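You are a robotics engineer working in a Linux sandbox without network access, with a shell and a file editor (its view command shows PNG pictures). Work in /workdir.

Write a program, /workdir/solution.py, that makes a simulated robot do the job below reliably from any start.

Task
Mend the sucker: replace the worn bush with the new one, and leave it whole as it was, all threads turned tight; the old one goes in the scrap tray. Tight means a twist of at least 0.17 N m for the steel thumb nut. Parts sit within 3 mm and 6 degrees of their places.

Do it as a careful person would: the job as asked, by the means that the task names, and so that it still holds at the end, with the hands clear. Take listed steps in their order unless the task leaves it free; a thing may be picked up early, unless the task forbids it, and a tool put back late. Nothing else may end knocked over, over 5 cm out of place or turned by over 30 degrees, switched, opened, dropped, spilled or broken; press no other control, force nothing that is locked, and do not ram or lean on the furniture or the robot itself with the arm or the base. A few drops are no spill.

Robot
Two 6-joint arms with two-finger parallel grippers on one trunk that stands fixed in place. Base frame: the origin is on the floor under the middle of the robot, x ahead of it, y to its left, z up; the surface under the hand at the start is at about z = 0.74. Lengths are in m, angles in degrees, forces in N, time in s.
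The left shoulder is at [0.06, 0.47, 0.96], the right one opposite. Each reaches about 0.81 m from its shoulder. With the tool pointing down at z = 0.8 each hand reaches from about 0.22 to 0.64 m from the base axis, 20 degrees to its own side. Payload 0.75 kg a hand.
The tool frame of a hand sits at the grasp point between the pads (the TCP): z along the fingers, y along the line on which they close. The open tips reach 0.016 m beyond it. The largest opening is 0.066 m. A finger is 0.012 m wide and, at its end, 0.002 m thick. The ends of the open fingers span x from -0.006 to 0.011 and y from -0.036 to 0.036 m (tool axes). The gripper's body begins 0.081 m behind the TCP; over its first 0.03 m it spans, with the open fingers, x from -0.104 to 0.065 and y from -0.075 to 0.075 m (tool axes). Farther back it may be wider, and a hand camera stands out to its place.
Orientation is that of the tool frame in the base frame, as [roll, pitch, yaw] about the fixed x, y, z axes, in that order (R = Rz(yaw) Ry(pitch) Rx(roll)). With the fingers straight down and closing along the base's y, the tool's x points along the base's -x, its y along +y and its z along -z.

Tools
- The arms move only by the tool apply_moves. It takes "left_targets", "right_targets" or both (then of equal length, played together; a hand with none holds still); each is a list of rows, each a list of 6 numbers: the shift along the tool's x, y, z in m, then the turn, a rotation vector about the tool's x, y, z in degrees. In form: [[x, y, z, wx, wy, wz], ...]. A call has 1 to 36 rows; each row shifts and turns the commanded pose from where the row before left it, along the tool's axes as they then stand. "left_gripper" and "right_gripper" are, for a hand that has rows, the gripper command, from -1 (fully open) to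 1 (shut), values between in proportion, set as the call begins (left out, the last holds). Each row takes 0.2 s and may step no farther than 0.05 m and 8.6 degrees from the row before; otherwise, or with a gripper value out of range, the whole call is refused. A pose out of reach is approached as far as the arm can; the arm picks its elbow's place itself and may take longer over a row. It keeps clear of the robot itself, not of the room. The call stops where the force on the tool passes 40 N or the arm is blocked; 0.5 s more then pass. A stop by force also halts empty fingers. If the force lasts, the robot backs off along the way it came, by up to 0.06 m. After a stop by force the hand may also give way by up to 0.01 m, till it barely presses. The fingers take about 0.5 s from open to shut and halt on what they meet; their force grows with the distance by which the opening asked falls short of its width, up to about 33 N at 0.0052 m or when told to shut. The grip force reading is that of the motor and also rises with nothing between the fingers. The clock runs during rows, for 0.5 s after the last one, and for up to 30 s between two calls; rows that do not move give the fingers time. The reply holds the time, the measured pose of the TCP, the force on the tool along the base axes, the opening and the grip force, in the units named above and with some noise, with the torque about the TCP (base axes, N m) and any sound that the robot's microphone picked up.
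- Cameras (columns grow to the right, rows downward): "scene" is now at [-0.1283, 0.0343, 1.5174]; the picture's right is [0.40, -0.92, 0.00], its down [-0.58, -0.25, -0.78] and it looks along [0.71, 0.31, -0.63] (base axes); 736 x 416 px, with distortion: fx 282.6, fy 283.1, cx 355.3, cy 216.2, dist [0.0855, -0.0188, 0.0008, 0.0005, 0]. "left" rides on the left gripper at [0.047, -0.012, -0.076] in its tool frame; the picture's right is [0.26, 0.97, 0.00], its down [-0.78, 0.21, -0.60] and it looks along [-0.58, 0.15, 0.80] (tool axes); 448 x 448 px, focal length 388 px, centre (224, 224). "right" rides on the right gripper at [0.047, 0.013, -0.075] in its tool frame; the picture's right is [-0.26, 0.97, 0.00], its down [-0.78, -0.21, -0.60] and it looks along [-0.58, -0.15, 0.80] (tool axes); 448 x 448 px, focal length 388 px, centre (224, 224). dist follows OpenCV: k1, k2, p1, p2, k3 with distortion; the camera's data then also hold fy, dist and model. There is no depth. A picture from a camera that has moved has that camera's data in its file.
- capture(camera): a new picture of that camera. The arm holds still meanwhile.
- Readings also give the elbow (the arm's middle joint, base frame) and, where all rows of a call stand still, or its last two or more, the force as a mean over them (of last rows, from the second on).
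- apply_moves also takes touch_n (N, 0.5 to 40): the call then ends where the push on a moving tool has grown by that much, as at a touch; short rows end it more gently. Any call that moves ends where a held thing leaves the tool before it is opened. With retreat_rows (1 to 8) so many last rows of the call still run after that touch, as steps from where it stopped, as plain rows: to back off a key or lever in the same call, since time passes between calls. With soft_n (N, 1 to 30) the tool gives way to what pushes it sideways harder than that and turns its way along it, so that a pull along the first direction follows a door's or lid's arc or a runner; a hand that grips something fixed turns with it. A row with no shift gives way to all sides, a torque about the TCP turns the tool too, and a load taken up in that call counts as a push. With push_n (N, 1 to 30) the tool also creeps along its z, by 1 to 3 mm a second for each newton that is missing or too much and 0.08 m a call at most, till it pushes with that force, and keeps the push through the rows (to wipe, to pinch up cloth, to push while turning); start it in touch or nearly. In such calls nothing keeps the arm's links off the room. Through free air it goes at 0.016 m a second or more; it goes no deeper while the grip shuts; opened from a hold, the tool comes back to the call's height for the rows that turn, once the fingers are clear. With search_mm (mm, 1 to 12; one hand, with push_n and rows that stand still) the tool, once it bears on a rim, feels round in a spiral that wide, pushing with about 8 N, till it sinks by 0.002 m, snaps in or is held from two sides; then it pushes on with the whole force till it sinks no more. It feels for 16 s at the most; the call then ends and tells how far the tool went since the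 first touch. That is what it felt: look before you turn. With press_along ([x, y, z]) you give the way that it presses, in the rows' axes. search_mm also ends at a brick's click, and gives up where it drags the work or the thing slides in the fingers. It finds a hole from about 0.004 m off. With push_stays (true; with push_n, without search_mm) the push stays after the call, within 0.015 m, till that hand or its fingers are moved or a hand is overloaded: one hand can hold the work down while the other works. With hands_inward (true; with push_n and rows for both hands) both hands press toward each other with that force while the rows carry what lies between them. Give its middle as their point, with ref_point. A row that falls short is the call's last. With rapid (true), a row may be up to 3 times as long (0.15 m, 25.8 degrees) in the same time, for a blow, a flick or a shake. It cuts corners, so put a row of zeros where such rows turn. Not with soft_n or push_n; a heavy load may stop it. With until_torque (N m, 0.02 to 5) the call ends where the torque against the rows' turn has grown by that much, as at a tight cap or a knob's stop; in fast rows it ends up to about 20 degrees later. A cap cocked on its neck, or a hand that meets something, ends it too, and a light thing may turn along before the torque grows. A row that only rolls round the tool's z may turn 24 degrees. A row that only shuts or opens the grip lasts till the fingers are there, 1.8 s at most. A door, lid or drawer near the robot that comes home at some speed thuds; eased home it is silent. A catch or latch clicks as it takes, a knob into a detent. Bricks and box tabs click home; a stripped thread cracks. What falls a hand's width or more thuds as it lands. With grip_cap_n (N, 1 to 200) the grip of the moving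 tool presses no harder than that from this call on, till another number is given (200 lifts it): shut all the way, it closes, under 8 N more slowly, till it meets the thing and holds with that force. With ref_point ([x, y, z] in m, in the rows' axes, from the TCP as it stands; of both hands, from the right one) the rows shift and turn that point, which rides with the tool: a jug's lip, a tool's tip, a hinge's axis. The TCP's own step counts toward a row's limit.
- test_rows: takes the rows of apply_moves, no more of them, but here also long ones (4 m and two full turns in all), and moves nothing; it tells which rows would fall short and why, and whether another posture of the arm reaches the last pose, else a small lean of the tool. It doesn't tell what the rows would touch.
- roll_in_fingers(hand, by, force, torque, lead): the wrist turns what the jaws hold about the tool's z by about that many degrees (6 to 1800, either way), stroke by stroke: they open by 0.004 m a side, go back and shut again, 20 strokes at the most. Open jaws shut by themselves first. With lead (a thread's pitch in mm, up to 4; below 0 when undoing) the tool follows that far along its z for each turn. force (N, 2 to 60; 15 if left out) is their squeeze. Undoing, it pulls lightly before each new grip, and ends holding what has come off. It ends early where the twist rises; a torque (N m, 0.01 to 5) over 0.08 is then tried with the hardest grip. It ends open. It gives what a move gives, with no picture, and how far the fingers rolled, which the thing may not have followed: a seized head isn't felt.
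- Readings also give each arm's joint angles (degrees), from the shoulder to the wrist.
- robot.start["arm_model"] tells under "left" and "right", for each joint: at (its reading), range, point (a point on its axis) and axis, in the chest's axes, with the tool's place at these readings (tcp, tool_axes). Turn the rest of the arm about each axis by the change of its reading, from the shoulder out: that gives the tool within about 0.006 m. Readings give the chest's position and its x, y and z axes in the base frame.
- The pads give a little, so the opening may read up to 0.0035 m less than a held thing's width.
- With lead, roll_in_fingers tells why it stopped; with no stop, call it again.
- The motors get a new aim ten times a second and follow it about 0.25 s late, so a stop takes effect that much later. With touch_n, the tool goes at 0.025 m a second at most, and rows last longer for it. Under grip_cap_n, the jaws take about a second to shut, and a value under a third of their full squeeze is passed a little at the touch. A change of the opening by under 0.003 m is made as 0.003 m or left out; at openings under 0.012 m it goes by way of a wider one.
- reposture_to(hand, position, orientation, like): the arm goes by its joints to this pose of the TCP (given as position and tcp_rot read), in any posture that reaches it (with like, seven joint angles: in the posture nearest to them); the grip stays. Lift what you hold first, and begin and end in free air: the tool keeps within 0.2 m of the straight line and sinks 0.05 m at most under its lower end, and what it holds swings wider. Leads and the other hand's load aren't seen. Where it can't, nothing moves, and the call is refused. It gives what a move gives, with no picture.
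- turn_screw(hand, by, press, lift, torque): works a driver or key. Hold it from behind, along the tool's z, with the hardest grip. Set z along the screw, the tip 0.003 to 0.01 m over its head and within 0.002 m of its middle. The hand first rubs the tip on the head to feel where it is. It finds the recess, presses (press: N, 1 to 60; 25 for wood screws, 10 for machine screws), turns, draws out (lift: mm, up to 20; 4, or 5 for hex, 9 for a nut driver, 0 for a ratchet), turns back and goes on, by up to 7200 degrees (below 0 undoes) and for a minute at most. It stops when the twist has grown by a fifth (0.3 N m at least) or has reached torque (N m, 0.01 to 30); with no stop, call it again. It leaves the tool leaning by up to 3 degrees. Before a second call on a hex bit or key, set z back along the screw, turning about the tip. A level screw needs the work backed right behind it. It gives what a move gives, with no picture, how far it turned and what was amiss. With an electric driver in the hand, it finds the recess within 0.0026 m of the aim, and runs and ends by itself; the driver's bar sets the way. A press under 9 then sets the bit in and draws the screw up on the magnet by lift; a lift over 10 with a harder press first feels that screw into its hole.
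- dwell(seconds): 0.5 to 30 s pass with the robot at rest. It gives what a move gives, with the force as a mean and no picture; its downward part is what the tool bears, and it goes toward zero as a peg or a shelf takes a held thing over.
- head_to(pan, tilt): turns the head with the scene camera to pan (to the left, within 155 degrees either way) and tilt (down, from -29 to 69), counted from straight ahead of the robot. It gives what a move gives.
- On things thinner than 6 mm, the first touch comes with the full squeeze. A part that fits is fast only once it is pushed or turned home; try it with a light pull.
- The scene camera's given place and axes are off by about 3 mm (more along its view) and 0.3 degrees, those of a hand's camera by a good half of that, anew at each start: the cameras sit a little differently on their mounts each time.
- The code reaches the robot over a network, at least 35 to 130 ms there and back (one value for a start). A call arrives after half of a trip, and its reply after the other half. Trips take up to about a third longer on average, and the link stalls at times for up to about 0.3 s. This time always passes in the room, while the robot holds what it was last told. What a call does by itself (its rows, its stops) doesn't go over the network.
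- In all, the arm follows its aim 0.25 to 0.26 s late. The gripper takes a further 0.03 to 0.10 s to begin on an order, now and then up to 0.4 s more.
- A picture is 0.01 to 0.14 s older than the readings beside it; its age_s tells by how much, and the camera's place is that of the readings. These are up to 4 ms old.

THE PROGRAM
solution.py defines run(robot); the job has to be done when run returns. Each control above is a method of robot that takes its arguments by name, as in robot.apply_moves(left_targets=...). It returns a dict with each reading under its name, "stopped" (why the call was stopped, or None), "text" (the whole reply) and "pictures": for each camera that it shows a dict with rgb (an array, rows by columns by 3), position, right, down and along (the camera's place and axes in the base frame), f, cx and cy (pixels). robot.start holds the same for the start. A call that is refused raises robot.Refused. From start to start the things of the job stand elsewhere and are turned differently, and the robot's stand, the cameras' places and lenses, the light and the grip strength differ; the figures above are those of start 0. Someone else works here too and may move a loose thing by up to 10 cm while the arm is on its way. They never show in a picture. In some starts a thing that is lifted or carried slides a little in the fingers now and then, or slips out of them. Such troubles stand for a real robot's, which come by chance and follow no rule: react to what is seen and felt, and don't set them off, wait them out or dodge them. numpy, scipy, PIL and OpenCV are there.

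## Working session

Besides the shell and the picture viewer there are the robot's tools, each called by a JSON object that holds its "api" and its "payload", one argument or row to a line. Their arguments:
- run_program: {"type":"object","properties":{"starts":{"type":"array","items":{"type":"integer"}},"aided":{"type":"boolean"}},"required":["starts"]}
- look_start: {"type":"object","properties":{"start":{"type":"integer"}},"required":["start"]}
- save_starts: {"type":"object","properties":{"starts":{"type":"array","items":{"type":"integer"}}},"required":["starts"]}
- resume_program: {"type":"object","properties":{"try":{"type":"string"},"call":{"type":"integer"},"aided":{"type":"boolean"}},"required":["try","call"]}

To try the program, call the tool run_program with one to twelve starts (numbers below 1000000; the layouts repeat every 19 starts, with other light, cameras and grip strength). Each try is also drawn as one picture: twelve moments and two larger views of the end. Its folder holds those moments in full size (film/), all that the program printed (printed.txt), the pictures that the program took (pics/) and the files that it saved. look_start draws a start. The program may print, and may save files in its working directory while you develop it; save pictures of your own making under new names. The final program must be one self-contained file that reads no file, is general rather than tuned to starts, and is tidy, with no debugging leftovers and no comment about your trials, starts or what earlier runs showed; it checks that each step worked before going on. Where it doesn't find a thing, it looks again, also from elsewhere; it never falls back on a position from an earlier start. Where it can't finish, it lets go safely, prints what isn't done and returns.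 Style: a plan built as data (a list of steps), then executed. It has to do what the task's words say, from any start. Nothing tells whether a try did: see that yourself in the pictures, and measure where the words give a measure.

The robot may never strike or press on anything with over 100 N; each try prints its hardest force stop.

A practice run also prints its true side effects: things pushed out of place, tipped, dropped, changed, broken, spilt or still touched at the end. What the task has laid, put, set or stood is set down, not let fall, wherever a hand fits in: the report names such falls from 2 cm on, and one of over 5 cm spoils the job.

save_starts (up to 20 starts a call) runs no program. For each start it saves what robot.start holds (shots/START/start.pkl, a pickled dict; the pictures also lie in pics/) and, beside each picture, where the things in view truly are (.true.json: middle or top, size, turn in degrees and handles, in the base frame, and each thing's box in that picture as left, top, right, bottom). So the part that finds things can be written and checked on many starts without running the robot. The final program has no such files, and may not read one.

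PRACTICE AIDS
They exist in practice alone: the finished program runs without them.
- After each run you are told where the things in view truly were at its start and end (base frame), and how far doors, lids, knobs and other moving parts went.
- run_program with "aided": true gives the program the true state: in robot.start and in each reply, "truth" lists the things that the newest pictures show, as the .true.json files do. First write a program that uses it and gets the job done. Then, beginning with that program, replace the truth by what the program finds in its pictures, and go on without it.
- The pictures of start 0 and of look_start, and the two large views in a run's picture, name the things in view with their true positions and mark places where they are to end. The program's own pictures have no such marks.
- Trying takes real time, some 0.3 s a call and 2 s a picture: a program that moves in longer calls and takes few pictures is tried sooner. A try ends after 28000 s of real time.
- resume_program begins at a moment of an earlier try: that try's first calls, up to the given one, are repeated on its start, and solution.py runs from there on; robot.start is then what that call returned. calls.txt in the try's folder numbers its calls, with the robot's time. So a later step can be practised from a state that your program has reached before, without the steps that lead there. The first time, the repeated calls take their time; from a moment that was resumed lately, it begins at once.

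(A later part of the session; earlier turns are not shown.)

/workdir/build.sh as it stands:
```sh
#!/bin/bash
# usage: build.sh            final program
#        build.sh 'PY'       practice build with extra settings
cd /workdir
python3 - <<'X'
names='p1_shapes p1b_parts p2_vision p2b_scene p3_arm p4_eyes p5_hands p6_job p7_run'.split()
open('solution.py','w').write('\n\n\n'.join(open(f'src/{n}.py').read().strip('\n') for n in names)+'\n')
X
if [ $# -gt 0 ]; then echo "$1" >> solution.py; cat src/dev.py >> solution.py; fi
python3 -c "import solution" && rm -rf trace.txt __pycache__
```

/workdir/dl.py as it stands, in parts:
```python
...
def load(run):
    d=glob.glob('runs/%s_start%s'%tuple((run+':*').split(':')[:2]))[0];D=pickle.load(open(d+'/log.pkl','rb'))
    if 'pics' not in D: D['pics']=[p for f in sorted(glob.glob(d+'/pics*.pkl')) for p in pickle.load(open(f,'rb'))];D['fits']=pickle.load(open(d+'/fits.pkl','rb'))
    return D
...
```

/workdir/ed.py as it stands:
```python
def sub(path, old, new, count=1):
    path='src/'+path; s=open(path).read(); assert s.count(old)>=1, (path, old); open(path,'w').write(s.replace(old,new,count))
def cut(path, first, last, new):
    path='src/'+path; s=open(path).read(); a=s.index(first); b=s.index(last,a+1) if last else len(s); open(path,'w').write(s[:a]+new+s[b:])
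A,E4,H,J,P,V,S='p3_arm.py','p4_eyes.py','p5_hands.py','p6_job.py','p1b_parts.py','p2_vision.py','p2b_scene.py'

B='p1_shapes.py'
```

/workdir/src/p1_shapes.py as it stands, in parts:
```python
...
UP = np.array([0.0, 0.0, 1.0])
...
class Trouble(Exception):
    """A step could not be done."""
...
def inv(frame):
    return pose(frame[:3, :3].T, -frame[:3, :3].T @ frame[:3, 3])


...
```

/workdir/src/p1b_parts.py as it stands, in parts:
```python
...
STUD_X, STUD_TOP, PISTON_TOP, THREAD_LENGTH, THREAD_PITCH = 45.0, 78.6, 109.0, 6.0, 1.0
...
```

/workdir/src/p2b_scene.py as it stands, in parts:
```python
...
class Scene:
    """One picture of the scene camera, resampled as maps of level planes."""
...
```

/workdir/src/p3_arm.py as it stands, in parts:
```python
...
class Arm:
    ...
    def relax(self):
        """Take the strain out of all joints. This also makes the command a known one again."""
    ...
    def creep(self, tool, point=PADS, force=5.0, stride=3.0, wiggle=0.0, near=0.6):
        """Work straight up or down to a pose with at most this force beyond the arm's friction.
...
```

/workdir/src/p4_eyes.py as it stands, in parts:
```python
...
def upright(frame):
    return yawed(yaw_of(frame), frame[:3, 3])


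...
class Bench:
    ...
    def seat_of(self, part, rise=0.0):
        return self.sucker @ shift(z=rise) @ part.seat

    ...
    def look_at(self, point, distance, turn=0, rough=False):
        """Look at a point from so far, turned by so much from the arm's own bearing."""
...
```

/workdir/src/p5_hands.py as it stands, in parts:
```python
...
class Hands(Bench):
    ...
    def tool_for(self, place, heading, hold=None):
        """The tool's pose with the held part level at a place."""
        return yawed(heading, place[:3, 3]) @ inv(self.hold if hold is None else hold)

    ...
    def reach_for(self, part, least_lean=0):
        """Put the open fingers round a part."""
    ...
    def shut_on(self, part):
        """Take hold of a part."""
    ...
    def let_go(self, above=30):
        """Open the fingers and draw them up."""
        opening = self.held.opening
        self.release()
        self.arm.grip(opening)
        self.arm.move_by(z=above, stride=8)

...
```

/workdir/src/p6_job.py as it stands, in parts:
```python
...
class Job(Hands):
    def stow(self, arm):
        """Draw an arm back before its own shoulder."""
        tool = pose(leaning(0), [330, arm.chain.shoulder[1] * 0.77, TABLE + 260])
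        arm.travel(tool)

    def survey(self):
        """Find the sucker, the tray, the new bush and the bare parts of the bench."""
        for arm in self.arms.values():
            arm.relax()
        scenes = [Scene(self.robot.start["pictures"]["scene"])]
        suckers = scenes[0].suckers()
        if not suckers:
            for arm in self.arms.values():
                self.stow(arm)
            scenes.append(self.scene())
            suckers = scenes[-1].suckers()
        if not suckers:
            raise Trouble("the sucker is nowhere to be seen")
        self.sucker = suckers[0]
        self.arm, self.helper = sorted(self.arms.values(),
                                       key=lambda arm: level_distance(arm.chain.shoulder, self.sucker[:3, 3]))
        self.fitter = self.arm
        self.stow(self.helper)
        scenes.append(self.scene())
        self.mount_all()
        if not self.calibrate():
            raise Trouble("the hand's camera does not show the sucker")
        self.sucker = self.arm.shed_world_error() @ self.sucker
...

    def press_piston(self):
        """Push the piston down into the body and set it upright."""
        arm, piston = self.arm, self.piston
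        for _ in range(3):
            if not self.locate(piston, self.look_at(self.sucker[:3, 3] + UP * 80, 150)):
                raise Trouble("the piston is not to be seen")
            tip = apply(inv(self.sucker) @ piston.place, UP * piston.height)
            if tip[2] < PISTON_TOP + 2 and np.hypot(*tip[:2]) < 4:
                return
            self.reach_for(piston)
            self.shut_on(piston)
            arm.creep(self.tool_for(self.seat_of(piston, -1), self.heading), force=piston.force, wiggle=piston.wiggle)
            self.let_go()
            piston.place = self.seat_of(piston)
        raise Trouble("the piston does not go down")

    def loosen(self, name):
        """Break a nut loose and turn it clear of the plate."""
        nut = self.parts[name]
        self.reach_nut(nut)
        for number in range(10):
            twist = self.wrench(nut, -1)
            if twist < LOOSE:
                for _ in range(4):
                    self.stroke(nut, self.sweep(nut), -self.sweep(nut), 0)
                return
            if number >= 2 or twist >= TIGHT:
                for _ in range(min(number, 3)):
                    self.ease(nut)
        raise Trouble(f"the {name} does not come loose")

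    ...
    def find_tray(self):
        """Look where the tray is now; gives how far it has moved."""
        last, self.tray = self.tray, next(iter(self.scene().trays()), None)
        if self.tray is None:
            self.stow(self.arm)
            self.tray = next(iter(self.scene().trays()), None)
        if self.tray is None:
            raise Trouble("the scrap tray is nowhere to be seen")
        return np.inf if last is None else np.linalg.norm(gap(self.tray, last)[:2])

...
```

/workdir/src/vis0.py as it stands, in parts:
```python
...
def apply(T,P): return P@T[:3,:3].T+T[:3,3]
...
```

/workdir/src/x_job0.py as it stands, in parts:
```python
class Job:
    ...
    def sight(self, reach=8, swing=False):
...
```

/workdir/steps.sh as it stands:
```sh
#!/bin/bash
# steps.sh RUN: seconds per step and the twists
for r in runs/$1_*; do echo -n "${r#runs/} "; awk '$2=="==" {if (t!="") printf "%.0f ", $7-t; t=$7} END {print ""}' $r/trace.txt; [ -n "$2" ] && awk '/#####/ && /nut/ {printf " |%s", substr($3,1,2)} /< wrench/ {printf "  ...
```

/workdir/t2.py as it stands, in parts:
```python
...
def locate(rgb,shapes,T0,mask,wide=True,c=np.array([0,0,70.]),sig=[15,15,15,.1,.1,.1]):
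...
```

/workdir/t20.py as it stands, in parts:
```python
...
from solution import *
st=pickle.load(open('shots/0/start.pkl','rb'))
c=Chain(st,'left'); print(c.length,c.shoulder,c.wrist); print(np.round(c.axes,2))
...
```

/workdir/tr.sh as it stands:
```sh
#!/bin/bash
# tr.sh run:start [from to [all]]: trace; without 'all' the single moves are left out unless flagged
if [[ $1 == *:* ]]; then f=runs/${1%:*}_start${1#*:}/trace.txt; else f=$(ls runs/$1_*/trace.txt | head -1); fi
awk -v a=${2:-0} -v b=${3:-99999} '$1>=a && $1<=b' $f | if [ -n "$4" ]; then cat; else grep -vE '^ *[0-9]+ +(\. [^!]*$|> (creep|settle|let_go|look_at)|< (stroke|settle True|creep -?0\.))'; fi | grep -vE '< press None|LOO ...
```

{"api": "run_program", "payload": {
  "starts": [211,212,213,214,215,216,217,218,219,220,221,222]
}}

```text
start 211: the program ran to its end; ended at 1289 s after 948 calls; force stops 0; side effects: none; picture: runs/060_start211/film.png
truly, at the start (base frame, m): sucker piston middle [0.509, 0.255, 0.802], turned -45.0 degrees; new bush middle [0.337, 0.218, 0.755], turned -172.0 degrees; blue cover plate middle [0.509, 0.255, 0.804], turned -45.0 degrees; white spacer ring middle [0.509, 0.255, 0.832], turned -45.0 degrees; steel thumb nut middle [0.477, 0.286, 0.814], turned -45.0 degrees; steel thumb nut middle [0.541, 0.223, 0.814], turned -45.0 degrees; red sucker cup middle [0.509, 0.255, 0.847], turned -45.0 degrees; worn bush middle [0.509, 0.255, 0.793], turned -45.0 degrees; scrap tray top [0.516, -0.134, 0.744], turned -56.0 degrees; scrap tray middle [0.516, -0.134, 0.752], turned -56.0 degrees
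truly, at the end (base frame, m): sucker piston middle [0.509, 0.255, 0.802], turned -46.0 degrees; new bush middle [0.509, 0.255, 0.793], turned -133.0 degrees; blue cover plate middle [0.51, 0.254, 0.804], turned -45.0 degrees; white spacer ring middle [0.51, 0.254, 0.832], turned -45.0 degrees; steel thumb nut middle [0.477, 0.286, 0.814], turned -81.0 degrees; steel thumb nut middle [0.541, 0.223, 0.814], turned -74.0 degrees; red sucker cup middle [0.509, 0.255, 0.847], turned -42.0 degrees; worn bush middle [0.523, -0.144, 0.759], turned -101.0 degrees; scrap tray top [0.516, -0.134, 0.744], turned -56.0 degrees; scrap tray middle [0.516, -0.134, 0.752], turned -56.0 degrees; leaflet middle [0.746, 0.383, 0.873], turned -57.0 degrees
The sucker is mended, and the worn bush is in the scrap tray.

calls 948 pictures 120 real 1101 clock 1289.3

start 212: the program ran to its end; ended at 1409 s after 1101 calls; force stops 1, the hardest at 40 N; side effects: none; picture: runs/060_start212/film.png
truly, at the start (base frame, m): new bush middle [0.574, 0.238, 0.755], turned -24.0 degrees; blue cover plate middle [0.54, 0.12, 0.804], turned -90.0 degrees; steel thumb nut middle [0.54, 0.165, 0.814], turned -90.0 degrees; steel thumb nut middle [0.54, 0.075, 0.814], turned -90.0 degrees; red sucker cup middle [0.54, 0.12, 0.847], turned -90.0 degrees; scrap tray top [0.27, -0.16, 0.744], turned -101.0 degrees; scrap tray middle [0.27, -0.16, 0.752], turned -101.0 degrees
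truly, at the end (base frame, m): sucker piston middle [0.54, 0.12, 0.802], turned -93.0 degrees; new bush middle [0.54, 0.121, 0.793], turned -2.0 degrees; blue cover plate middle [0.54, 0.121, 0.804], turned -90.0 degrees; white spacer ring middle [0.54, 0.12, 0.832], turned -132.0 degrees; steel thumb nut middle [0.54, 0.165, 0.814], turned -130.0 degrees; steel thumb nut middle [0.54, 0.075, 0.814], turned -105.0 degrees; red sucker cup middle [0.54, 0.12, 0.847], turned -92.0 degrees; worn bush middle [0.27, -0.161, 0.759], turned -108.0 degrees; scrap tray top [0.27, -0.16, 0.744], turned -101.0 degrees; scrap tray middle [0.27, -0.16, 0.752], turned -101.0 degrees
The sucker is mended, and the worn bush is in the scrap tray.

calls 1101 pictures 110 real 1151 clock 1409.3

start 213: the program ran to its end; ended at 1402 s after 1053 calls; force stops 0; side effects: none; picture: runs/060_start213/film.png
truly, at the start (base frame, m): sucker piston middle [0.54, 0.17, 0.802], turned -90.0 degrees; new bush middle [0.662, 0.236, 0.755], turned -79.0 degrees; blue cover plate middle [0.54, 0.17, 0.804], turned -90.0 degrees; white spacer ring middle [0.54, 0.17, 0.832], turned -90.0 degrees; steel thumb nut middle [0.54, 0.215, 0.814], turned -90.0 degrees; steel thumb nut middle [0.54, 0.125, 0.814], turned -90.0 degrees; red sucker cup middle [0.54, 0.17, 0.847], turned -90.0 degrees; worn bush middle [0.54, 0.17, 0.793], turned -90.0 degrees; scrap tray top [0.27, -0.11, 0.744], turned -101.0 degrees; scrap tray middle [0.27, -0.11, 0.752], turned -101.0 degrees
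truly, at the end (base frame, m): sucker piston middle [0.54, 0.169, 0.802], turned -84.0 degrees; new bush middle [0.54, 0.169, 0.793], turned -106.0 degrees; blue cover plate middle [0.539, 0.169, 0.804], turned -90.0 degrees; white spacer ring middle [0.54, 0.17, 0.832], turned -93.0 degrees; steel thumb nut middle [0.54, 0.215, 0.814], turned -129.0 degrees; steel thumb nut middle [0.54, 0.125, 0.814], turned -107.0 degrees; red sucker cup middle [0.54, 0.169, 0.847], turned -88.0 degrees; worn bush middle [0.271, -0.111, 0.759], turned -119.0 degrees; scrap tray top [0.27, -0.11, 0.744], turned -101.0 degrees; scrap tray middle [0.27, -0.11, 0.752], turned -101.0 degrees
The sucker is mended, and the worn bush is in the scrap tray.

calls 1053 pictures 113 real 1142 clock 1402.4

start 214: the program ran to its end; ended at 1281 s after 956 calls; force stops 0; side effects: none; picture: runs/060_start214/film.png
truly, at the start (base frame, m): sucker piston middle [0.54, 0.17, 0.802], turned -90.0 degrees; new bush middle [0.608, 0.408, 0.755], turned 48.0 degrees; blue cover plate middle [0.54, 0.17, 0.804], turned -90.0 degrees; white spacer ring middle [0.54, 0.17, 0.832], turned -90.0 degrees; steel thumb nut middle [0.54, 0.215, 0.814], turned -90.0 degrees; steel thumb nut middle [0.54, 0.125, 0.814], turned -90.0 degrees; red sucker cup middle [0.54, 0.17, 0.847], turned -90.0 degrees; worn bush middle [0.54, 0.17, 0.793], turned -90.0 degrees; scrap tray top [0.27, -0.11, 0.744], turned -101.0 degrees; scrap tray middle [0.27, -0.11, 0.752], turned -101.0 degrees
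truly, at the end (base frame, m): sucker piston middle [0.541, 0.17, 0.803], turned -94.0 degrees; new bush middle [0.541, 0.17, 0.793], turned 21.0 degrees; blue cover plate middle [0.541, 0.17, 0.804], turned -90.0 degrees; white spacer ring middle [0.542, 0.169, 0.832], turned -92.0 degrees; steel thumb nut middle [0.54, 0.215, 0.814], turned -128.0 degrees; steel thumb nut middle [0.54, 0.125, 0.814], turned -84.0 degrees; red sucker cup middle [0.542, 0.169, 0.848], turned -89.0 degrees; worn bush middle [0.264, -0.102, 0.759], turned -113.0 degrees; scrap tray top [0.27, -0.11, 0.744], turned -101.0 degrees; scrap tray middle [0.27, -0.11, 0.752], turned -101.0 degrees
The sucker is mended, and the worn bush is in the scrap tray.

calls 956 pictures 105 real 1058 clock 1280.5

start 215: the program ran to its end; ended at 1483 s after 1098 calls; force stops 1, the hardest at 42 N; side effects: none; picture: runs/060_start215/film.png
truly, at the start (base frame, m): new bush middle [0.599, 0.261, 0.755], turned -88.0 degrees; blue cover plate middle [0.54, 0.17, 0.804], turned -90.0 degrees; white spacer ring middle [0.54, 0.17, 0.832], turned -90.0 degrees; steel thumb nut middle [0.54, 0.215, 0.814], turned -90.0 degrees; steel thumb nut middle [0.54, 0.125, 0.814], turned -90.0 degrees; red sucker cup middle [0.54, 0.17, 0.847], turned -90.0 degrees; worn bush middle [0.54, 0.17, 0.793], turned -90.0 degrees; scrap tray top [0.27, -0.11, 0.744], turned -101.0 degrees; scrap tray middle [0.27, -0.11, 0.752], turned -101.0 degrees
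truly, at the end (base frame, m): sucker piston middle [0.54, 0.17, 0.802], turned -96.0 degrees; new bush middle [0.54, 0.17, 0.793], turned -137.0 degrees; blue cover plate middle [0.54, 0.171, 0.804], turned -90.0 degrees; white spacer ring middle [0.54, 0.17, 0.832], turned -90.0 degrees; steel thumb nut middle [0.54, 0.215, 0.814], turned -131.0 degrees; steel thumb nut middle [0.54, 0.125, 0.814], turned -116.0 degrees; red sucker cup middle [0.54, 0.17, 0.847], turned -89.0 degrees; worn bush middle [0.267, -0.106, 0.759], turned -118.0 degrees; scrap tray top [0.27, -0.11, 0.744], turned -101.0 degrees; scrap tray middle [0.27, -0.11, 0.752], turned -101.0 degrees
[834] screw on first nut: the part has left the fingers
The sucker is mended, and the worn bush is in the scrap tray.

calls 1098 pictures 119 real 1222 clock 1482.7

start 216: the program ran to its end; ended at 1397 s after 1045 calls; force stops 0; side effects: none; picture: runs/060_start216/film.png
truly, at the start (base frame, m): sucker piston middle [0.54, 0.17, 0.802], turned -90.0 degrees; new bush middle [0.596, 0.139, 0.755], turned 74.0 degrees; blue cover plate middle [0.54, 0.17, 0.804], turned -90.0 degrees; white spacer ring middle [0.54, 0.17, 0.832], turned -90.0 degrees; steel thumb nut middle [0.54, 0.215, 0.814], turned -90.0 degrees; steel thumb nut middle [0.54, 0.125, 0.814], turned -90.0 degrees; red sucker cup middle [0.54, 0.17, 0.847], turned -90.0 degrees; worn bush middle [0.54, 0.17, 0.793], turned -90.0 degrees; scrap tray top [0.27, -0.11, 0.744], turned -101.0 degrees; scrap tray middle [0.27, -0.11, 0.752], turned -101.0 degrees
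truly, at the end (base frame, m): sucker piston middle [0.54, 0.17, 0.802], turned -87.0 degrees; new bush middle [0.54, 0.169, 0.793], turned 43.0 degrees; blue cover plate middle [0.541, 0.17, 0.804], turned -90.0 degrees; white spacer ring middle [0.54, 0.17, 0.832], turned -90.0 degrees; steel thumb nut middle [0.54, 0.215, 0.814], turned -130.0 degrees; steel thumb nut middle [0.54, 0.125, 0.814], turned -76.0 degrees; red sucker cup middle [0.54, 0.17, 0.847], turned -89.0 degrees; worn bush middle [0.266, -0.109, 0.759], turned -119.0 degrees; scrap tray top [0.27, -0.11, 0.744], turned -101.0 degrees; scrap tray middle [0.27, -0.11, 0.752], turned -101.0 degrees
The sucker is mended, and the worn bush is in the scrap tray.

calls 1045 pictures 117 real 1192 clock 1397.4

start 217: the program ran to its end; ended at 1527 s after 1189 calls; force stops 4, the hardest at 40 N; side effects: none; picture: runs/060_start217/film.png
truly, at the start (base frame, m): new bush middle [0.472, 0.1, 0.755], turned 139.0 degrees; blue cover plate middle [0.54, 0.12, 0.804], turned -90.0 degrees; white spacer ring middle [0.54, 0.12, 0.832], turned -90.0 degrees; steel thumb nut middle [0.54, 0.165, 0.814], turned -90.0 degrees; steel thumb nut middle [0.54, 0.075, 0.814], turned -90.0 degrees; red sucker cup middle [0.54, 0.12, 0.847], turned -90.0 degrees; worn bush middle [0.54, 0.12, 0.793], turned -90.0 degrees; scrap tray top [0.27, -0.16, 0.744], turned -101.0 degrees; scrap tray middle [0.27, -0.16, 0.752], turned -101.0 degrees
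truly, at the end (base frame, m): sucker piston middle [0.54, 0.12, 0.802], turned -91.0 degrees; new bush middle [0.54, 0.12, 0.793], turned 125.0 degrees; blue cover plate middle [0.54, 0.12, 0.804], turned -90.0 degrees; white spacer ring middle [0.539, 0.12, 0.832], turned -69.0 degrees; steel thumb nut middle [0.54, 0.165, 0.814], turned -137.0 degrees; steel thumb nut middle [0.54, 0.075, 0.814], turned -72.0 degrees; red sucker cup middle [0.54, 0.12, 0.847], turned -90.0 degrees; worn bush middle [0.263, -0.153, 0.759], turned -108.0 degrees; scrap tray top [0.27, -0.16, 0.744], turned -101.0 degrees; scrap tray middle [0.27, -0.16, 0.752], turned -101.0 degrees
[451] take off plate: the part has left the fingers
[696] screw on second nut: the part has left the fingers
[905] screw on first nut: the part has left the fingers
The sucker is mended, and the worn bush is in the scrap tray.

calls 1189 pictures 127 real 1237 clock 1527.2

start 218: the program ran to its end; ended at 1348 s after 1011 calls; force stops 2, the hardest at 40 N; side effects: none; picture: runs/060_start218/film.png
truly, at the start (base frame, m): new bush middle [0.372, 0.324, 0.755], turned 66.0 degrees; blue cover plate middle [0.58, 0.255, 0.804], turned -45.0 degrees; white spacer ring middle [0.58, 0.255, 0.832], turned -45.0 degrees; steel thumb nut middle [0.548, 0.286, 0.814], turned -45.0 degrees; steel thumb nut middle [0.612, 0.223, 0.814], turned -45.0 degrees; red sucker cup middle [0.58, 0.255, 0.847], turned -45.0 degrees; worn bush middle [0.58, 0.255, 0.793], turned -45.0 degrees; scrap tray top [0.587, -0.134, 0.744], turned -56.0 degrees; leaflet middle [0.809, 0.366, 0.873], turned -47.0 degrees; scrap tray middle [0.587, -0.134, 0.752], turned -56.0 degrees
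truly, at the end (base frame, m): sucker piston middle [0.581, 0.255, 0.803], turned -40.0 degrees; new bush middle [0.581, 0.255, 0.793], turned 71.0 degrees; blue cover plate middle [0.581, 0.255, 0.804], turned -45.0 degrees; white spacer ring middle [0.581, 0.255, 0.832], turned -50.0 degrees; steel thumb nut middle [0.548, 0.286, 0.814], turned -82.0 degrees; steel thumb nut middle [0.612, 0.223, 0.814], turned -90.0 degrees; red sucker cup middle [0.582, 0.254, 0.848], turned -44.0 degrees; worn bush middle [0.588, -0.131, 0.759], turned -103.0 degrees; scrap tray top [0.587, -0.134, 0.744], turned -56.0 degrees; scrap tray middle [0.587, -0.134, 0.752], turned -56.0 degrees
The sucker is mended, and the worn bush is in the scrap tray.

calls 1011 pictures 114 real 1101 clock 1347.6

start 219: the program ran to its end; ended at 1357 s after 1006 calls; force stops 0; side effects: none; picture: runs/060_start219/film.png
truly, at the start (base frame, m): new bush middle [0.644, 0.201, 0.755], turned 26.0 degrees; blue cover plate middle [0.54, 0.17, 0.804], turned -90.0 degrees; steel thumb nut middle [0.54, 0.215, 0.814], turned -90.0 degrees; steel thumb nut middle [0.54, 0.125, 0.814], turned -90.0 degrees; red sucker cup middle [0.54, 0.17, 0.847], turned -90.0 degrees; worn bush middle [0.54, 0.17, 0.793], turned -90.0 degrees; scrap tray top [0.27, -0.11, 0.744], turned -101.0 degrees; scrap tray middle [0.27, -0.11, 0.752], turned -101.0 degrees
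truly, at the end (base frame, m): sucker piston middle [0.54, 0.17, 0.802], turned -89.0 degrees; new bush middle [0.54, 0.17, 0.793], turned 10.0 degrees; blue cover plate middle [0.54, 0.17, 0.804], turned -90.0 degrees; white spacer ring middle [0.54, 0.17, 0.832], turned -89.0 degrees; steel thumb nut middle [0.54, 0.215, 0.814], turned -128.0 degrees; steel thumb nut middle [0.54, 0.125, 0.814], turned -104.0 degrees; red sucker cup middle [0.54, 0.17, 0.847], turned -90.0 degrees; worn bush middle [0.272, -0.103, 0.759], turned -117.0 degrees; scrap tray top [0.27, -0.11, 0.744], turned -101.0 degrees; scrap tray middle [0.27, -0.11, 0.752], turned -101.0 degrees
The sucker is mended, and the worn bush is in the scrap tray.

calls 1006 pictures 120 real 1121 clock 1357.4

start 220: the program ran to its end; ended at 1334 s after 981 calls; force stops 0; side effects: none; picture: runs/060_start220/film.png
truly, at the start (base frame, m): new bush middle [0.601, 0.119, 0.755], turned 163.0 degrees; blue cover plate middle [0.54, 0.17, 0.804], turned -90.0 degrees; steel thumb nut middle [0.54, 0.215, 0.814], turned -90.0 degrees; steel thumb nut middle [0.54, 0.125, 0.814], turned -90.0 degrees; red sucker cup middle [0.54, 0.17, 0.847], turned -90.0 degrees; scrap tray top [0.27, -0.11, 0.744], turned -101.0 degrees; scrap tray middle [0.27, -0.11, 0.752], turned -101.0 degrees
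truly, at the end (base frame, m): sucker piston middle [0.54, 0.17, 0.802], turned -86.0 degrees; new bush middle [0.54, 0.17, 0.793], turned 142.0 degrees; blue cover plate middle [0.54, 0.17, 0.804], turned -90.0 degrees; white spacer ring middle [0.54, 0.17, 0.832], turned -90.0 degrees; steel thumb nut middle [0.54, 0.215, 0.814], turned -128.0 degrees; steel thumb nut middle [0.54, 0.125, 0.814], turned -44.0 degrees; red sucker cup middle [0.54, 0.17, 0.847], turned -88.0 degrees; worn bush middle [0.27, -0.108, 0.759], turned -115.0 degrees; scrap tray top [0.27, -0.11, 0.744], turned -101.0 degrees; scrap tray middle [0.27, -0.11, 0.752], turned -101.0 degrees
The sucker is mended, and the worn bush is in the scrap tray.

calls 981 pictures 110 real 1080 clock 1333.5

start 221: the program ran to its end; ended at 1472 s after 1123 calls; force stops 1, the hardest at 40 N; side effects: none; picture: runs/060_start221/film.png
truly, at the start (base frame, m): sucker piston middle [0.54, 0.12, 0.802], turned -90.0 degrees; new bush middle [0.555, 0.252, 0.755], turned 111.0 degrees; blue cover plate middle [0.54, 0.12, 0.804], turned -90.0 degrees; white spacer ring middle [0.54, 0.12, 0.832], turned -90.0 degrees; steel thumb nut middle [0.54, 0.165, 0.814], turned -90.0 degrees; steel thumb nut middle [0.54, 0.075, 0.814], turned -90.0 degrees; red sucker cup middle [0.54, 0.12, 0.847], turned -90.0 degrees; worn bush middle [0.54, 0.12, 0.793], turned -90.0 degrees; scrap tray top [0.27, -0.16, 0.744], turned -101.0 degrees; scrap tray middle [0.27, -0.16, 0.752], turned -101.0 degrees
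truly, at the end (base frame, m): sucker piston middle [0.54, 0.12, 0.802], turned -92.0 degrees; new bush middle [0.54, 0.119, 0.793], turned 106.0 degrees; blue cover plate middle [0.539, 0.12, 0.804], turned -90.0 degrees; white spacer ring middle [0.539, 0.12, 0.832], turned -91.0 degrees; steel thumb nut middle [0.54, 0.165, 0.814], turned -69.0 degrees; steel thumb nut middle [0.54, 0.075, 0.814], turned -106.0 degrees; red sucker cup middle [0.54, 0.12, 0.847], turned -90.0 degrees; worn bush middle [0.272, -0.158, 0.759], turned -106.0 degrees; scrap tray top [0.27, -0.16, 0.744], turned -101.0 degrees; scrap tray middle [0.27, -0.16, 0.752], turned -101.0 degrees
The sucker is mended, and the worn bush is in the scrap tray.

calls 1123 pictures 123 real 1224 clock 1471.6

start 222: the program ran to its end; ended at 1485 s after 1180 calls; force stops 2, the hardest at 43 N; side effects: none; picture: runs/060_start222/film.png
truly, at the start (base frame, m): sucker piston middle [0.59, 0.22, 0.802], turned -90.0 degrees; new bush middle [0.492, 0.171, 0.755], turned -142.0 degrees; blue cover plate middle [0.59, 0.22, 0.804], turned -90.0 degrees; white spacer ring middle [0.59, 0.22, 0.832], turned -90.0 degrees; steel thumb nut middle [0.59, 0.265, 0.814], turned -90.0 degrees; steel thumb nut middle [0.59, 0.175, 0.814], turned -90.0 degrees; red sucker cup middle [0.59, 0.22, 0.847], turned -90.0 degrees; worn bush middle [0.59, 0.22, 0.793], turned -90.0 degrees; scrap tray top [0.32, -0.06, 0.744], turned -101.0 degrees; scrap tray middle [0.32, -0.06, 0.752], turned -101.0 degrees
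truly, at the end (base frame, m): sucker piston middle [0.59, 0.22, 0.802], turned -85.0 degrees; new bush middle [0.59, 0.22, 0.793], turned -137.0 degrees; blue cover plate middle [0.59, 0.22, 0.804], turned -90.0 degrees; white spacer ring middle [0.591, 0.219, 0.832], turned -88.0 degrees; steel thumb nut middle [0.59, 0.265, 0.814], turned -131.0 degrees; steel thumb nut middle [0.59, 0.175, 0.814], turned -78.0 degrees; red sucker cup middle [0.59, 0.22, 0.847], turned -92.0 degrees; worn bush middle [0.322, -0.06, 0.759], turned -111.0 degrees; scrap tray top [0.32, -0.06, 0.744], turned -101.0 degrees; scrap tray middle [0.32, -0.06, 0.752], turned -101.0 degrees
[136] press piston: the piston does not go down
[660] put on plate: the part has left the fingers
The sucker is mended, and the worn bush is in the scrap tray.

calls 1180 pictures 118 real 1203 clock 1484.9
```

```bash
cd /workdir; ./steps.sh 060 1 | grep "|" | cut -c1-200; grep -h HEARD runs/060*/trace.txt | grep -o "HEARD [a-zA-Z' \[]*" | sort | uniq -c; ./tr.sh 060:222 60 145 | grep -E "locate|#####|creep|RAISED"
```

```text
 |lo 18 6 |lo 20 7 |un |un |sc 32 |sc 35 |ti 29 32 |ti 32 38
 |lo 15 5 |lo 20 5 |un |un |sc 27 |sc 31 |ti 26 28 |ti 29 31
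 |lo 15 5 |lo 19 0 |un |un |sc 31 |sc 32 |ti 28 31 |ti 32 32
 |lo 13 8 |lo 20 1 |un |un |sc 22 28 |sc 31 |ti 25 27 |ti 33 29
 |lo 17 7 |lo 15 5 |un |un |sc 27 |sc |sc 28 |ti 23 33 |ti 26 25
 |lo 10 |lo 22 5 |un |un |sc 30 |sc 29 |ti 27 26 |ti 29 34
 |lo 11 |lo 19 0 |un |un |sc |sc 27 |sc |sc 31 |ti 28 31 |ti 33 36
 |lo 16 5 |lo 37 34 3 |un |un |sc 29 |sc 33 |ti 28 34 |ti 36 32
 |lo 24 13 9 |lo 13 3 |un |un |sc 28 |sc 28 |ti 34 30 |ti 28 29
 |lo 17 7 |lo 23 3 |un |un |sc 35 |sc 32 |ti 21 35 |ti 31 34
 |lo 14 4 |lo 11 |un |un |sc 29 |sc 27 |ti 23 23 31 |ti 34 30
 |lo 11 |lo 22 0 |un |un |sc 26 |sc 28 |ti 23 38 |ti 29 26
      5 HEARD None None None [
      3 HEARD None None [
      2 HEARD None stopped in row 
     11 HEARD pop 
     11 HEARD pop None None None clock 
      1 HEARD pop stopped in row 
      2 HEARD snap 
      2 HEARD snap None None None clock 
     10 HEARD snap None None [
66 < creep 3.88
70 < locate ring True 0.82/111 foot [-118.5 -93.7 -0.5] mid [-118.5 -93.7] tilt 0.1 
70 ##### press_piston
72 < locate piston True 0.63/170 foot [-0.1 -0.1 27] mid [0.3 0.3] tilt 0.7 
74 < locate piston True 0.70/166 foot [-0.1 -0.3 24] mid [0.4 1] tilt 1.7 
76 < locate piston True 0.72/166 foot [-0.1 -0.3 24] mid [0.4 1.1] tilt 1.8 
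79 < creep -1.24
97 < locate piston True 0.62/155 foot [0 0 19.4] mid [0.2 -0.1] tilt 0.3 
99 < locate piston True 0.71/152 foot [0 -0.1 16.5] mid [0.4 0.6] tilt 1.0 
101 < locate piston True 0.72/153 foot [0.1 -0.1 16.5] mid [0.4 0.6] tilt 1.0 
118 < locate piston True 0.64/154 foot [0.1 0.1 19.3] mid [-0.1 -0.4] tilt 0.6 
120 < locate piston True 0.69/151 foot [0.1 -0.1 16.4] mid [0.1 0.3] tilt 0.5 
122 < locate piston True 0.68/151 foot [0.2 0 16.3] mid [0.1 0.3] tilt 0.5 
126 < creep -5.92
136 STEP RAISED the piston does not go down
139 ##### press_piston
141 < locate piston True 0.62/151 foot [0 0 16.1] mid [0 0.1] tilt 0.1 
141 ##### loosen second nut
143 < locate second nut True 0.52/111 foot [44.4 -0.4 69.3] mid [44.5 -0.4] tilt 0.9 
145 < locate second nut True 0.49/111 foot [45.6 0.8 67.6] mid [45.5 0.6] tilt 1.5 
```

View /workdir/runs/060_start217/film.png

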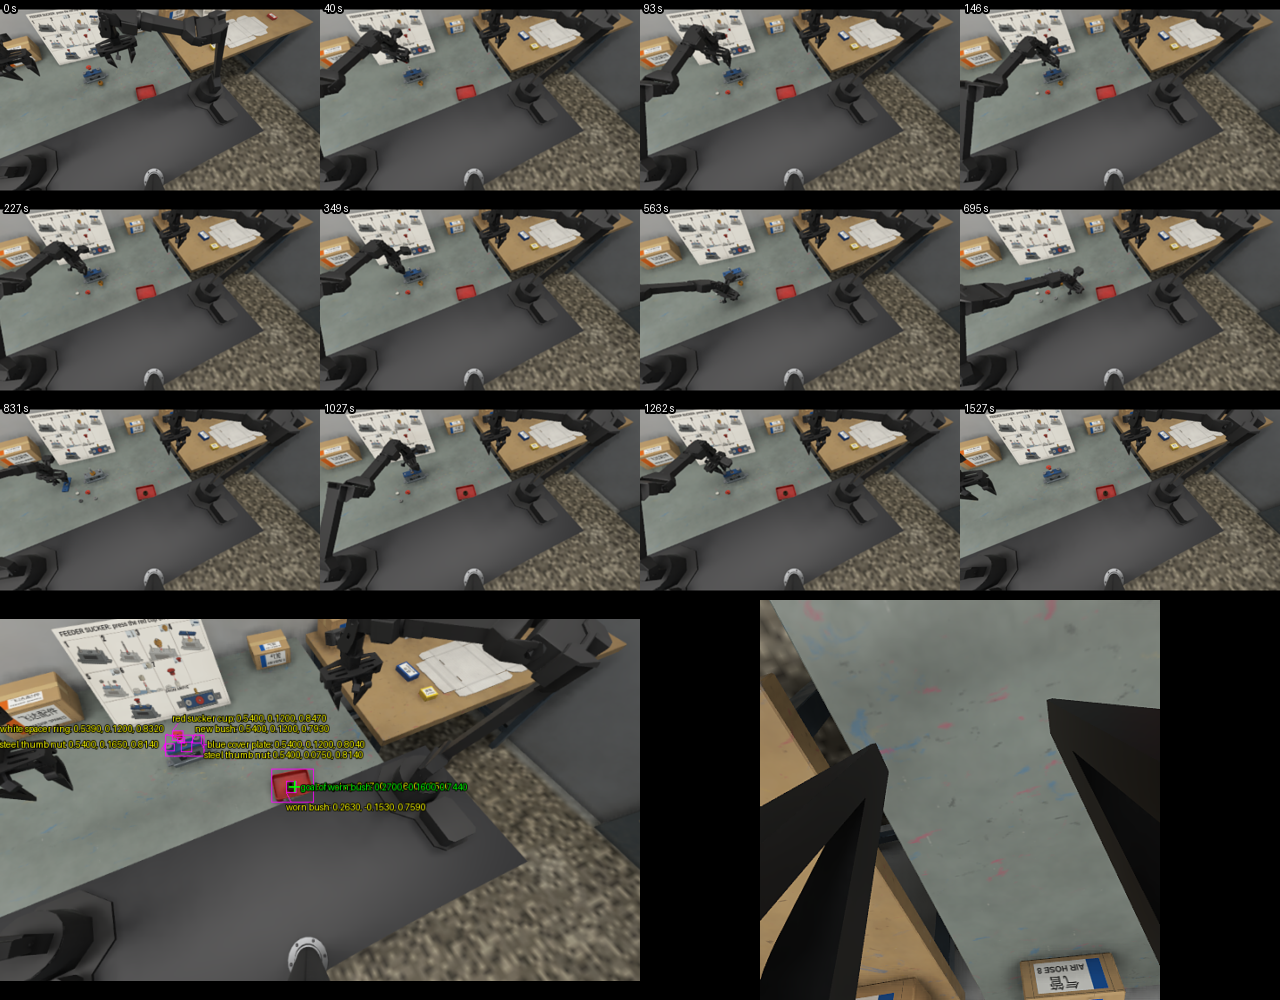

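```bash
cd /workdir && python3 - <<'E'
from ed import *
cut(J,"    def press_piston(self):","    def loosen(",'''    def piston_home(self, view):
        """Whether a picture shows the piston down and upright."""
        piston = self.piston
        if not self.locate(piston, view):
            return False
        tip = apply(inv(self.sucker) @ piston.place, UP * piston.height)
        return tip[2] < PISTON_TOP + 2 and np.hypot(*tip[:2]) < 4

    def press_piston(self):
        """Push the piston down into the body and set it upright."""
        arm, piston = self.arm, self.piston
        for _ in range(3):
            if self.piston_home(self.look_at(self.sucker[:3, 3] + UP * 80, 150)):
                return
            self.reach_for(piston)
            self.shut_on(piston)
            arm.creep(self.tool_for(self.seat_of(piston, -1), self.heading), force=piston.force, wiggle=piston.wiggle)
            self.let_go()
            piston.place = self.seat_of(piston)
            if self.piston_home(self.sight()):
                return
        raise Trouble("the piston does not go down")

''')
E
grep -c "piston is not to be seen" runs/0[56]*/printed.txt | grep -v ":0"; grep -h "locate piston False" runs/0[56]*/trace.txt | wc -l; grep -B3 "locate piston False" runs/0[56]*/trace.txt | grep -c see_held
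```

```text
64
64
```

```bash
cd /workdir && python3 - <<'E'
import pickle
print([k for k in pickle.load(open('shots/0/start.pkl','rb')) if 'head' in k])
from ed import *
cut(J,"    def survey(self):","        self.arm, self.helper = sorted(",'''    def scenes(self):
        """Pictures of the head's camera: as it is, with the arms drawn back, and turned to either side."""
        yield self.scene()
        for arm in self.arms.values():
            self.stow(arm)
        yield self.scene()
        pan, tilt = self.robot.start["head pan, tilt"]
        for turn in (30, -30, 0):
            self.robot.head_to(pan=pan + turn, tilt=tilt)
            yield self.scene()

    def spot(self, finder, name):
        """The place of a large thing, from the first picture of the head's camera that shows it."""
        for scene in self.scenes():
            places = finder(scene)
            if places:
                return places[0]
        raise Trouble(f"the {name} is nowhere to be seen")

    def survey(self):
        """Find the sucker, the tray, the new bush and the bare parts of the bench."""
        scenes = [Scene(self.robot.start["pictures"]["scene"])]
        self.sucker = self.spot(Scene.suckers, "sucker")
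''')
cut(J,"        last, self.tray = self.tray, next(","        return np.inf if last is None",'''        last, self.tray = self.tray, self.spot(Scene.trays, "scrap tray")
''')
E
./build.sh 'def trial(job):
    for a in job.arms.values(): a.relax()
    for s in job.scenes(): print([(p[:2,3].round().tolist(), round(yaw_of(p))) for p in s.suckers()], [p[:2,3].round().tolist() for p in s.trays()])
PLAN[:] = [(trial,), (Job.survey,)]'; sed -n 1,60p src/p6_job.py
```

```text
['head pan, tilt']


# ---------------------------------------------------------------- the steps of the job
# Each step goes on from whatever state it finds, so that it can be tried again.

class Job(Hands):

    def stow(self, arm):
        """Draw an arm back before its own shoulder."""
        tool = pose(leaning(0), [330, arm.chain.shoulder[1] * 0.77, TABLE + 260])
        arm.travel(tool)

    def scenes(self):
        """Pictures of the head's camera: as it is, with the arms drawn back, and turned to either side."""
        yield self.scene()
        for arm in self.arms.values():
            self.stow(arm)
        yield self.scene()
        pan, tilt = self.robot.start["head pan, tilt"]
        for turn in (30, -30, 0):
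            self.robot.head_to(pan=pan + turn, tilt=tilt)
            yield self.scene()

    def spot(self, finder, name):
        """The place of a large thing, from the first picture of the head's camera that shows it."""
        for scene in self.scenes():
            places = finder(scene)
            if places:
                return places[0]
        raise Trouble(f"the {name} is nowhere to be seen")

    def survey(self):
        """Find the sucker, the tray, the new bush and the bare parts of the bench."""
        scenes = [Scene(self.robot.start["pictures"]["scene"])]
        self.sucker = self.spot(Scene.suckers, "sucker")
        self.arm, self.helper = sorted(self.arms.values(),
                                       key=lambda arm: level_distance(arm.chain.shoulder, self.sucker[:3, 3]))
        self.fitter = self.arm
        self.stow(self.helper)
        scenes.append(self.scene())
        self.mount_all()
        if not self.calibrate():
            raise Trouble("the hand's camera does not show the sucker")
        self.sucker = self.arm.shed_world_error() @ self.sucker
        self.mount_all()
        self.room = np.max([scene.room() for scene in scenes + [self.scene()]], axis=0)
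        spare = self.parts["new bush"]
        for scene in scenes:
            self.tray = next(iter(scene.trays()), self.tray)
            bushes = [place for place in scene.places(brass, 250, 2200)
                      if 40 < level_distance(place[:3, 3], self.sucker[:3, 3]) < 330]
            spare.place = next(iter(bushes), spare.place)
        if spare.place is None:
            spare.place = self.sucker
            self.search(spare)

    def mount_all(self):
        for part in self.parts.values():
            if part.name != "new bush":
                part.place, part.mounted, part.firm = self.seat_of(part), True, True
```

```bash
cd /workdir && python3 - <<'E'
from ed import *
sub(J,'''        scenes = [Scene(self.robot.start["pictures"]["scene"])]
''','''        for arm in self.arms.values():
            arm.relax()
        scenes = [Scene(self.robot.start["pictures"]["scene"])]
''')
E
./build.sh 'def trial(job):
    for a in job.arms.values(): a.relax()
    for s in job.scenes(): print([(p[:2,3].round().tolist(), round(yaw_of(p))) for p in s.suckers()], [p[:2,3].round().tolist() for p in s.trays()])
PLAN[:] = [(trial,), (Job.survey,)]'
```

```text
(no output)
```

{"api": "run_program", "payload": {
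  "starts": [9,12],
  "aided": true
}}

```text
start 9: the program ran to its end; ended at 37 s after 25 calls; force stops 0; side effects: none; picture: runs/061_start9/film.png
truly, at the start (base frame, m): sucker piston middle [0.58, 0.255, 0.802], turned -45.0 degrees; new bush middle [0.372, 0.324, 0.755], turned 66.0 degrees; blue cover plate middle [0.58, 0.255, 0.804], turned -45.0 degrees; white spacer ring middle [0.58, 0.255, 0.832], turned -45.0 degrees; steel thumb nut middle [0.548, 0.286, 0.814], turned -45.0 degrees; steel thumb nut middle [0.612, 0.223, 0.814], turned -45.0 degrees; red sucker cup middle [0.58, 0.255, 0.847], turned -45.0 degrees; worn bush middle [0.58, 0.255, 0.793], turned -45.0 degrees; scrap tray top [0.587, -0.134, 0.744], turned -56.0 degrees; scrap tray middle [0.587, -0.134, 0.752], turned -56.0 degrees
truly, at the end (base frame, m): sucker piston middle [0.58, 0.255, 0.802], turned -45.0 degrees; new bush middle [0.372, 0.324, 0.755], turned 66.0 degrees; blue cover plate middle [0.58, 0.255, 0.804], turned -45.0 degrees; white spacer ring middle [0.58, 0.255, 0.832], turned -45.0 degrees; steel thumb nut middle [0.548, 0.286, 0.814], turned -45.0 degrees; steel thumb nut middle [0.612, 0.223, 0.814], turned -45.0 degrees; red sucker cup middle [0.58, 0.255, 0.847], turned -45.0 degrees; worn bush middle [0.58, 0.255, 0.793], turned -45.0 degrees; scrap tray top [0.587, -0.134, 0.744], turned -56.0 degrees; leaflet middle [0.809, 0.366, 0.873], turned -47.0 degrees; scrap tray middle [0.587, -0.134, 0.752], turned -56.0 degrees
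[([577.0, 255.0], -44)] [[596.0, -135.0]]
[([577.0, 255.0], -46)] [[590.0, -135.0]]
[([578.0, 256.0], -44)] [[591.0, -133.0]]
[([574.0, 252.0], -44)] [[588.0, -137.0]]
[([578.0, 253.0], -46)] [[591.0, -135.0]]
The sucker is mended, and the worn bush is in the scrap tray.

calls 25 pictures 12 real 29 clock 35.0

start 12: the program ran to its end; ended at 37 s after 25 calls; force stops 0; side effects: none; picture: runs/061_start12/film.png
truly, at the start (base frame, m): new bush middle [0.555, 0.252, 0.755], turned 111.0 degrees; blue cover plate middle [0.54, 0.12, 0.804], turned -90.0 degrees; white spacer ring middle [0.54, 0.12, 0.832], turned -90.0 degrees; steel thumb nut middle [0.54, 0.165, 0.814], turned -90.0 degrees; steel thumb nut middle [0.54, 0.075, 0.814], turned -90.0 degrees; red sucker cup middle [0.54, 0.12, 0.847], turned -90.0 degrees; worn bush middle [0.54, 0.12, 0.793], turned -90.0 degrees; scrap tray top [0.27, -0.16, 0.744], turned -101.0 degrees; scrap tray middle [0.27, -0.16, 0.752], turned -101.0 degrees
truly, at the end (base frame, m): sucker piston middle [0.54, 0.12, 0.802], turned -90.0 degrees; new bush middle [0.555, 0.252, 0.755], turned 111.0 degrees; blue cover plate middle [0.54, 0.12, 0.804], turned -90.0 degrees; white spacer ring middle [0.54, 0.12, 0.832], turned -90.0 degrees; steel thumb nut middle [0.54, 0.165, 0.814], turned -90.0 degrees; steel thumb nut middle [0.54, 0.075, 0.814], turned -90.0 degrees; red sucker cup middle [0.54, 0.12, 0.847], turned -90.0 degrees; worn bush middle [0.54, 0.12, 0.793], turned -90.0 degrees; scrap tray top [0.27, -0.16, 0.744], turned -101.0 degrees; leaflet middle [0.795, 0.123, 0.873], turned -94.0 degrees; scrap tray middle [0.27, -0.16, 0.752], turned -101.0 degrees
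[([541.0, 120.0], -90)] [[272.0, -161.0]]
[([541.0, 120.0], -90)] [[273.0, -161.0]]
[([539.0, 118.0], -90)] [[271.0, -159.0]]
[([541.0, 118.0], -90)] [[274.0, -162.0]]
[([541.0, 117.0], -90)] [[272.0, -161.0]]
The sucker is mended, and the worn bush is in the scrap tray.

calls 25 pictures 12 real 29 clock 35.2
```

```bash
cd /workdir && ./build.sh && cp solution.py final_v1.py && wc solution.py && awk 'length>120' solution.py; grep -nE "open\(|truth|DEV|pickle|print\(|trial|[Ss]tart [0-9]" solution.py | cut -c1-140; grep -nE "^\s*#" solution.py | cut -c1-150
```

```text
 2050 11591 98546 solution.py
565:                trial = twist(np.r_[middle * far, np.radians(roll) * sight], middle) @ frame
566:                merit, by = self.best_shift(edges[::1 + len(edges) // 400], trial, reach)
568:                found.append((merit, pose(expm(np.cross(sight, ray / np.linalg.norm(ray)))) @ trial))
569:        return [trial for _, trial in sorted(found, key=lambda pair: -pair[0])[:4]]
812:    # -- readings and truth
1998:            print(f"the hand is not clear: {trouble}")
2039:            print(f"{title(step, *arguments)}: {trouble}")
2048:            print("Not done:", ", ".join(title(*entry) for entry in PLAN[number:]))
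2050:    print("The sucker is mended, and the worn bush is in the scrap tray.")
26:# ---------------------------------------------------------------- poses
91:# ---------------------------------------------------------------- shapes
92:# A shape tells which points are inside it, and lists its edges as rows (point, direction).
93:# Its pieces are the corners of convex bodies that make up its silhouette.
221:# ---------------------------------------------------------------- colours
254:# ---------------------------------------------------------------- the sucker and its parts
255:# The sucker's frame: on the bench under the piston, x along the cover plate, the label facing -y.
256:# A part's frame: at the middle of its foot.
270:# The tilts of its axis at which a shape can lie on the bench.
273:# What the hand has to keep clear of: (x, y, half length, half width, rounding, top).
281:# The fingers open so much wider than a part. A crowded bush is taken by its neck, a crowded plate near an end.
391:# ---------------------------------------------------------------- fitting shapes to a picture
638:# ---------------------------------------------------------------- the scene camera
704:# ---------------------------------------------------------------- the arm
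812:    # -- readings and truth
873:    # -- moving
1068:# ---------------------------------------------------------------- what is where
1319:# ---------------------------------------------------------------- handling the parts
1731:# ---------------------------------------------------------------- the steps of the job
1732:# Each step goes on from whatever state it finds, so that it can be tried again.
```

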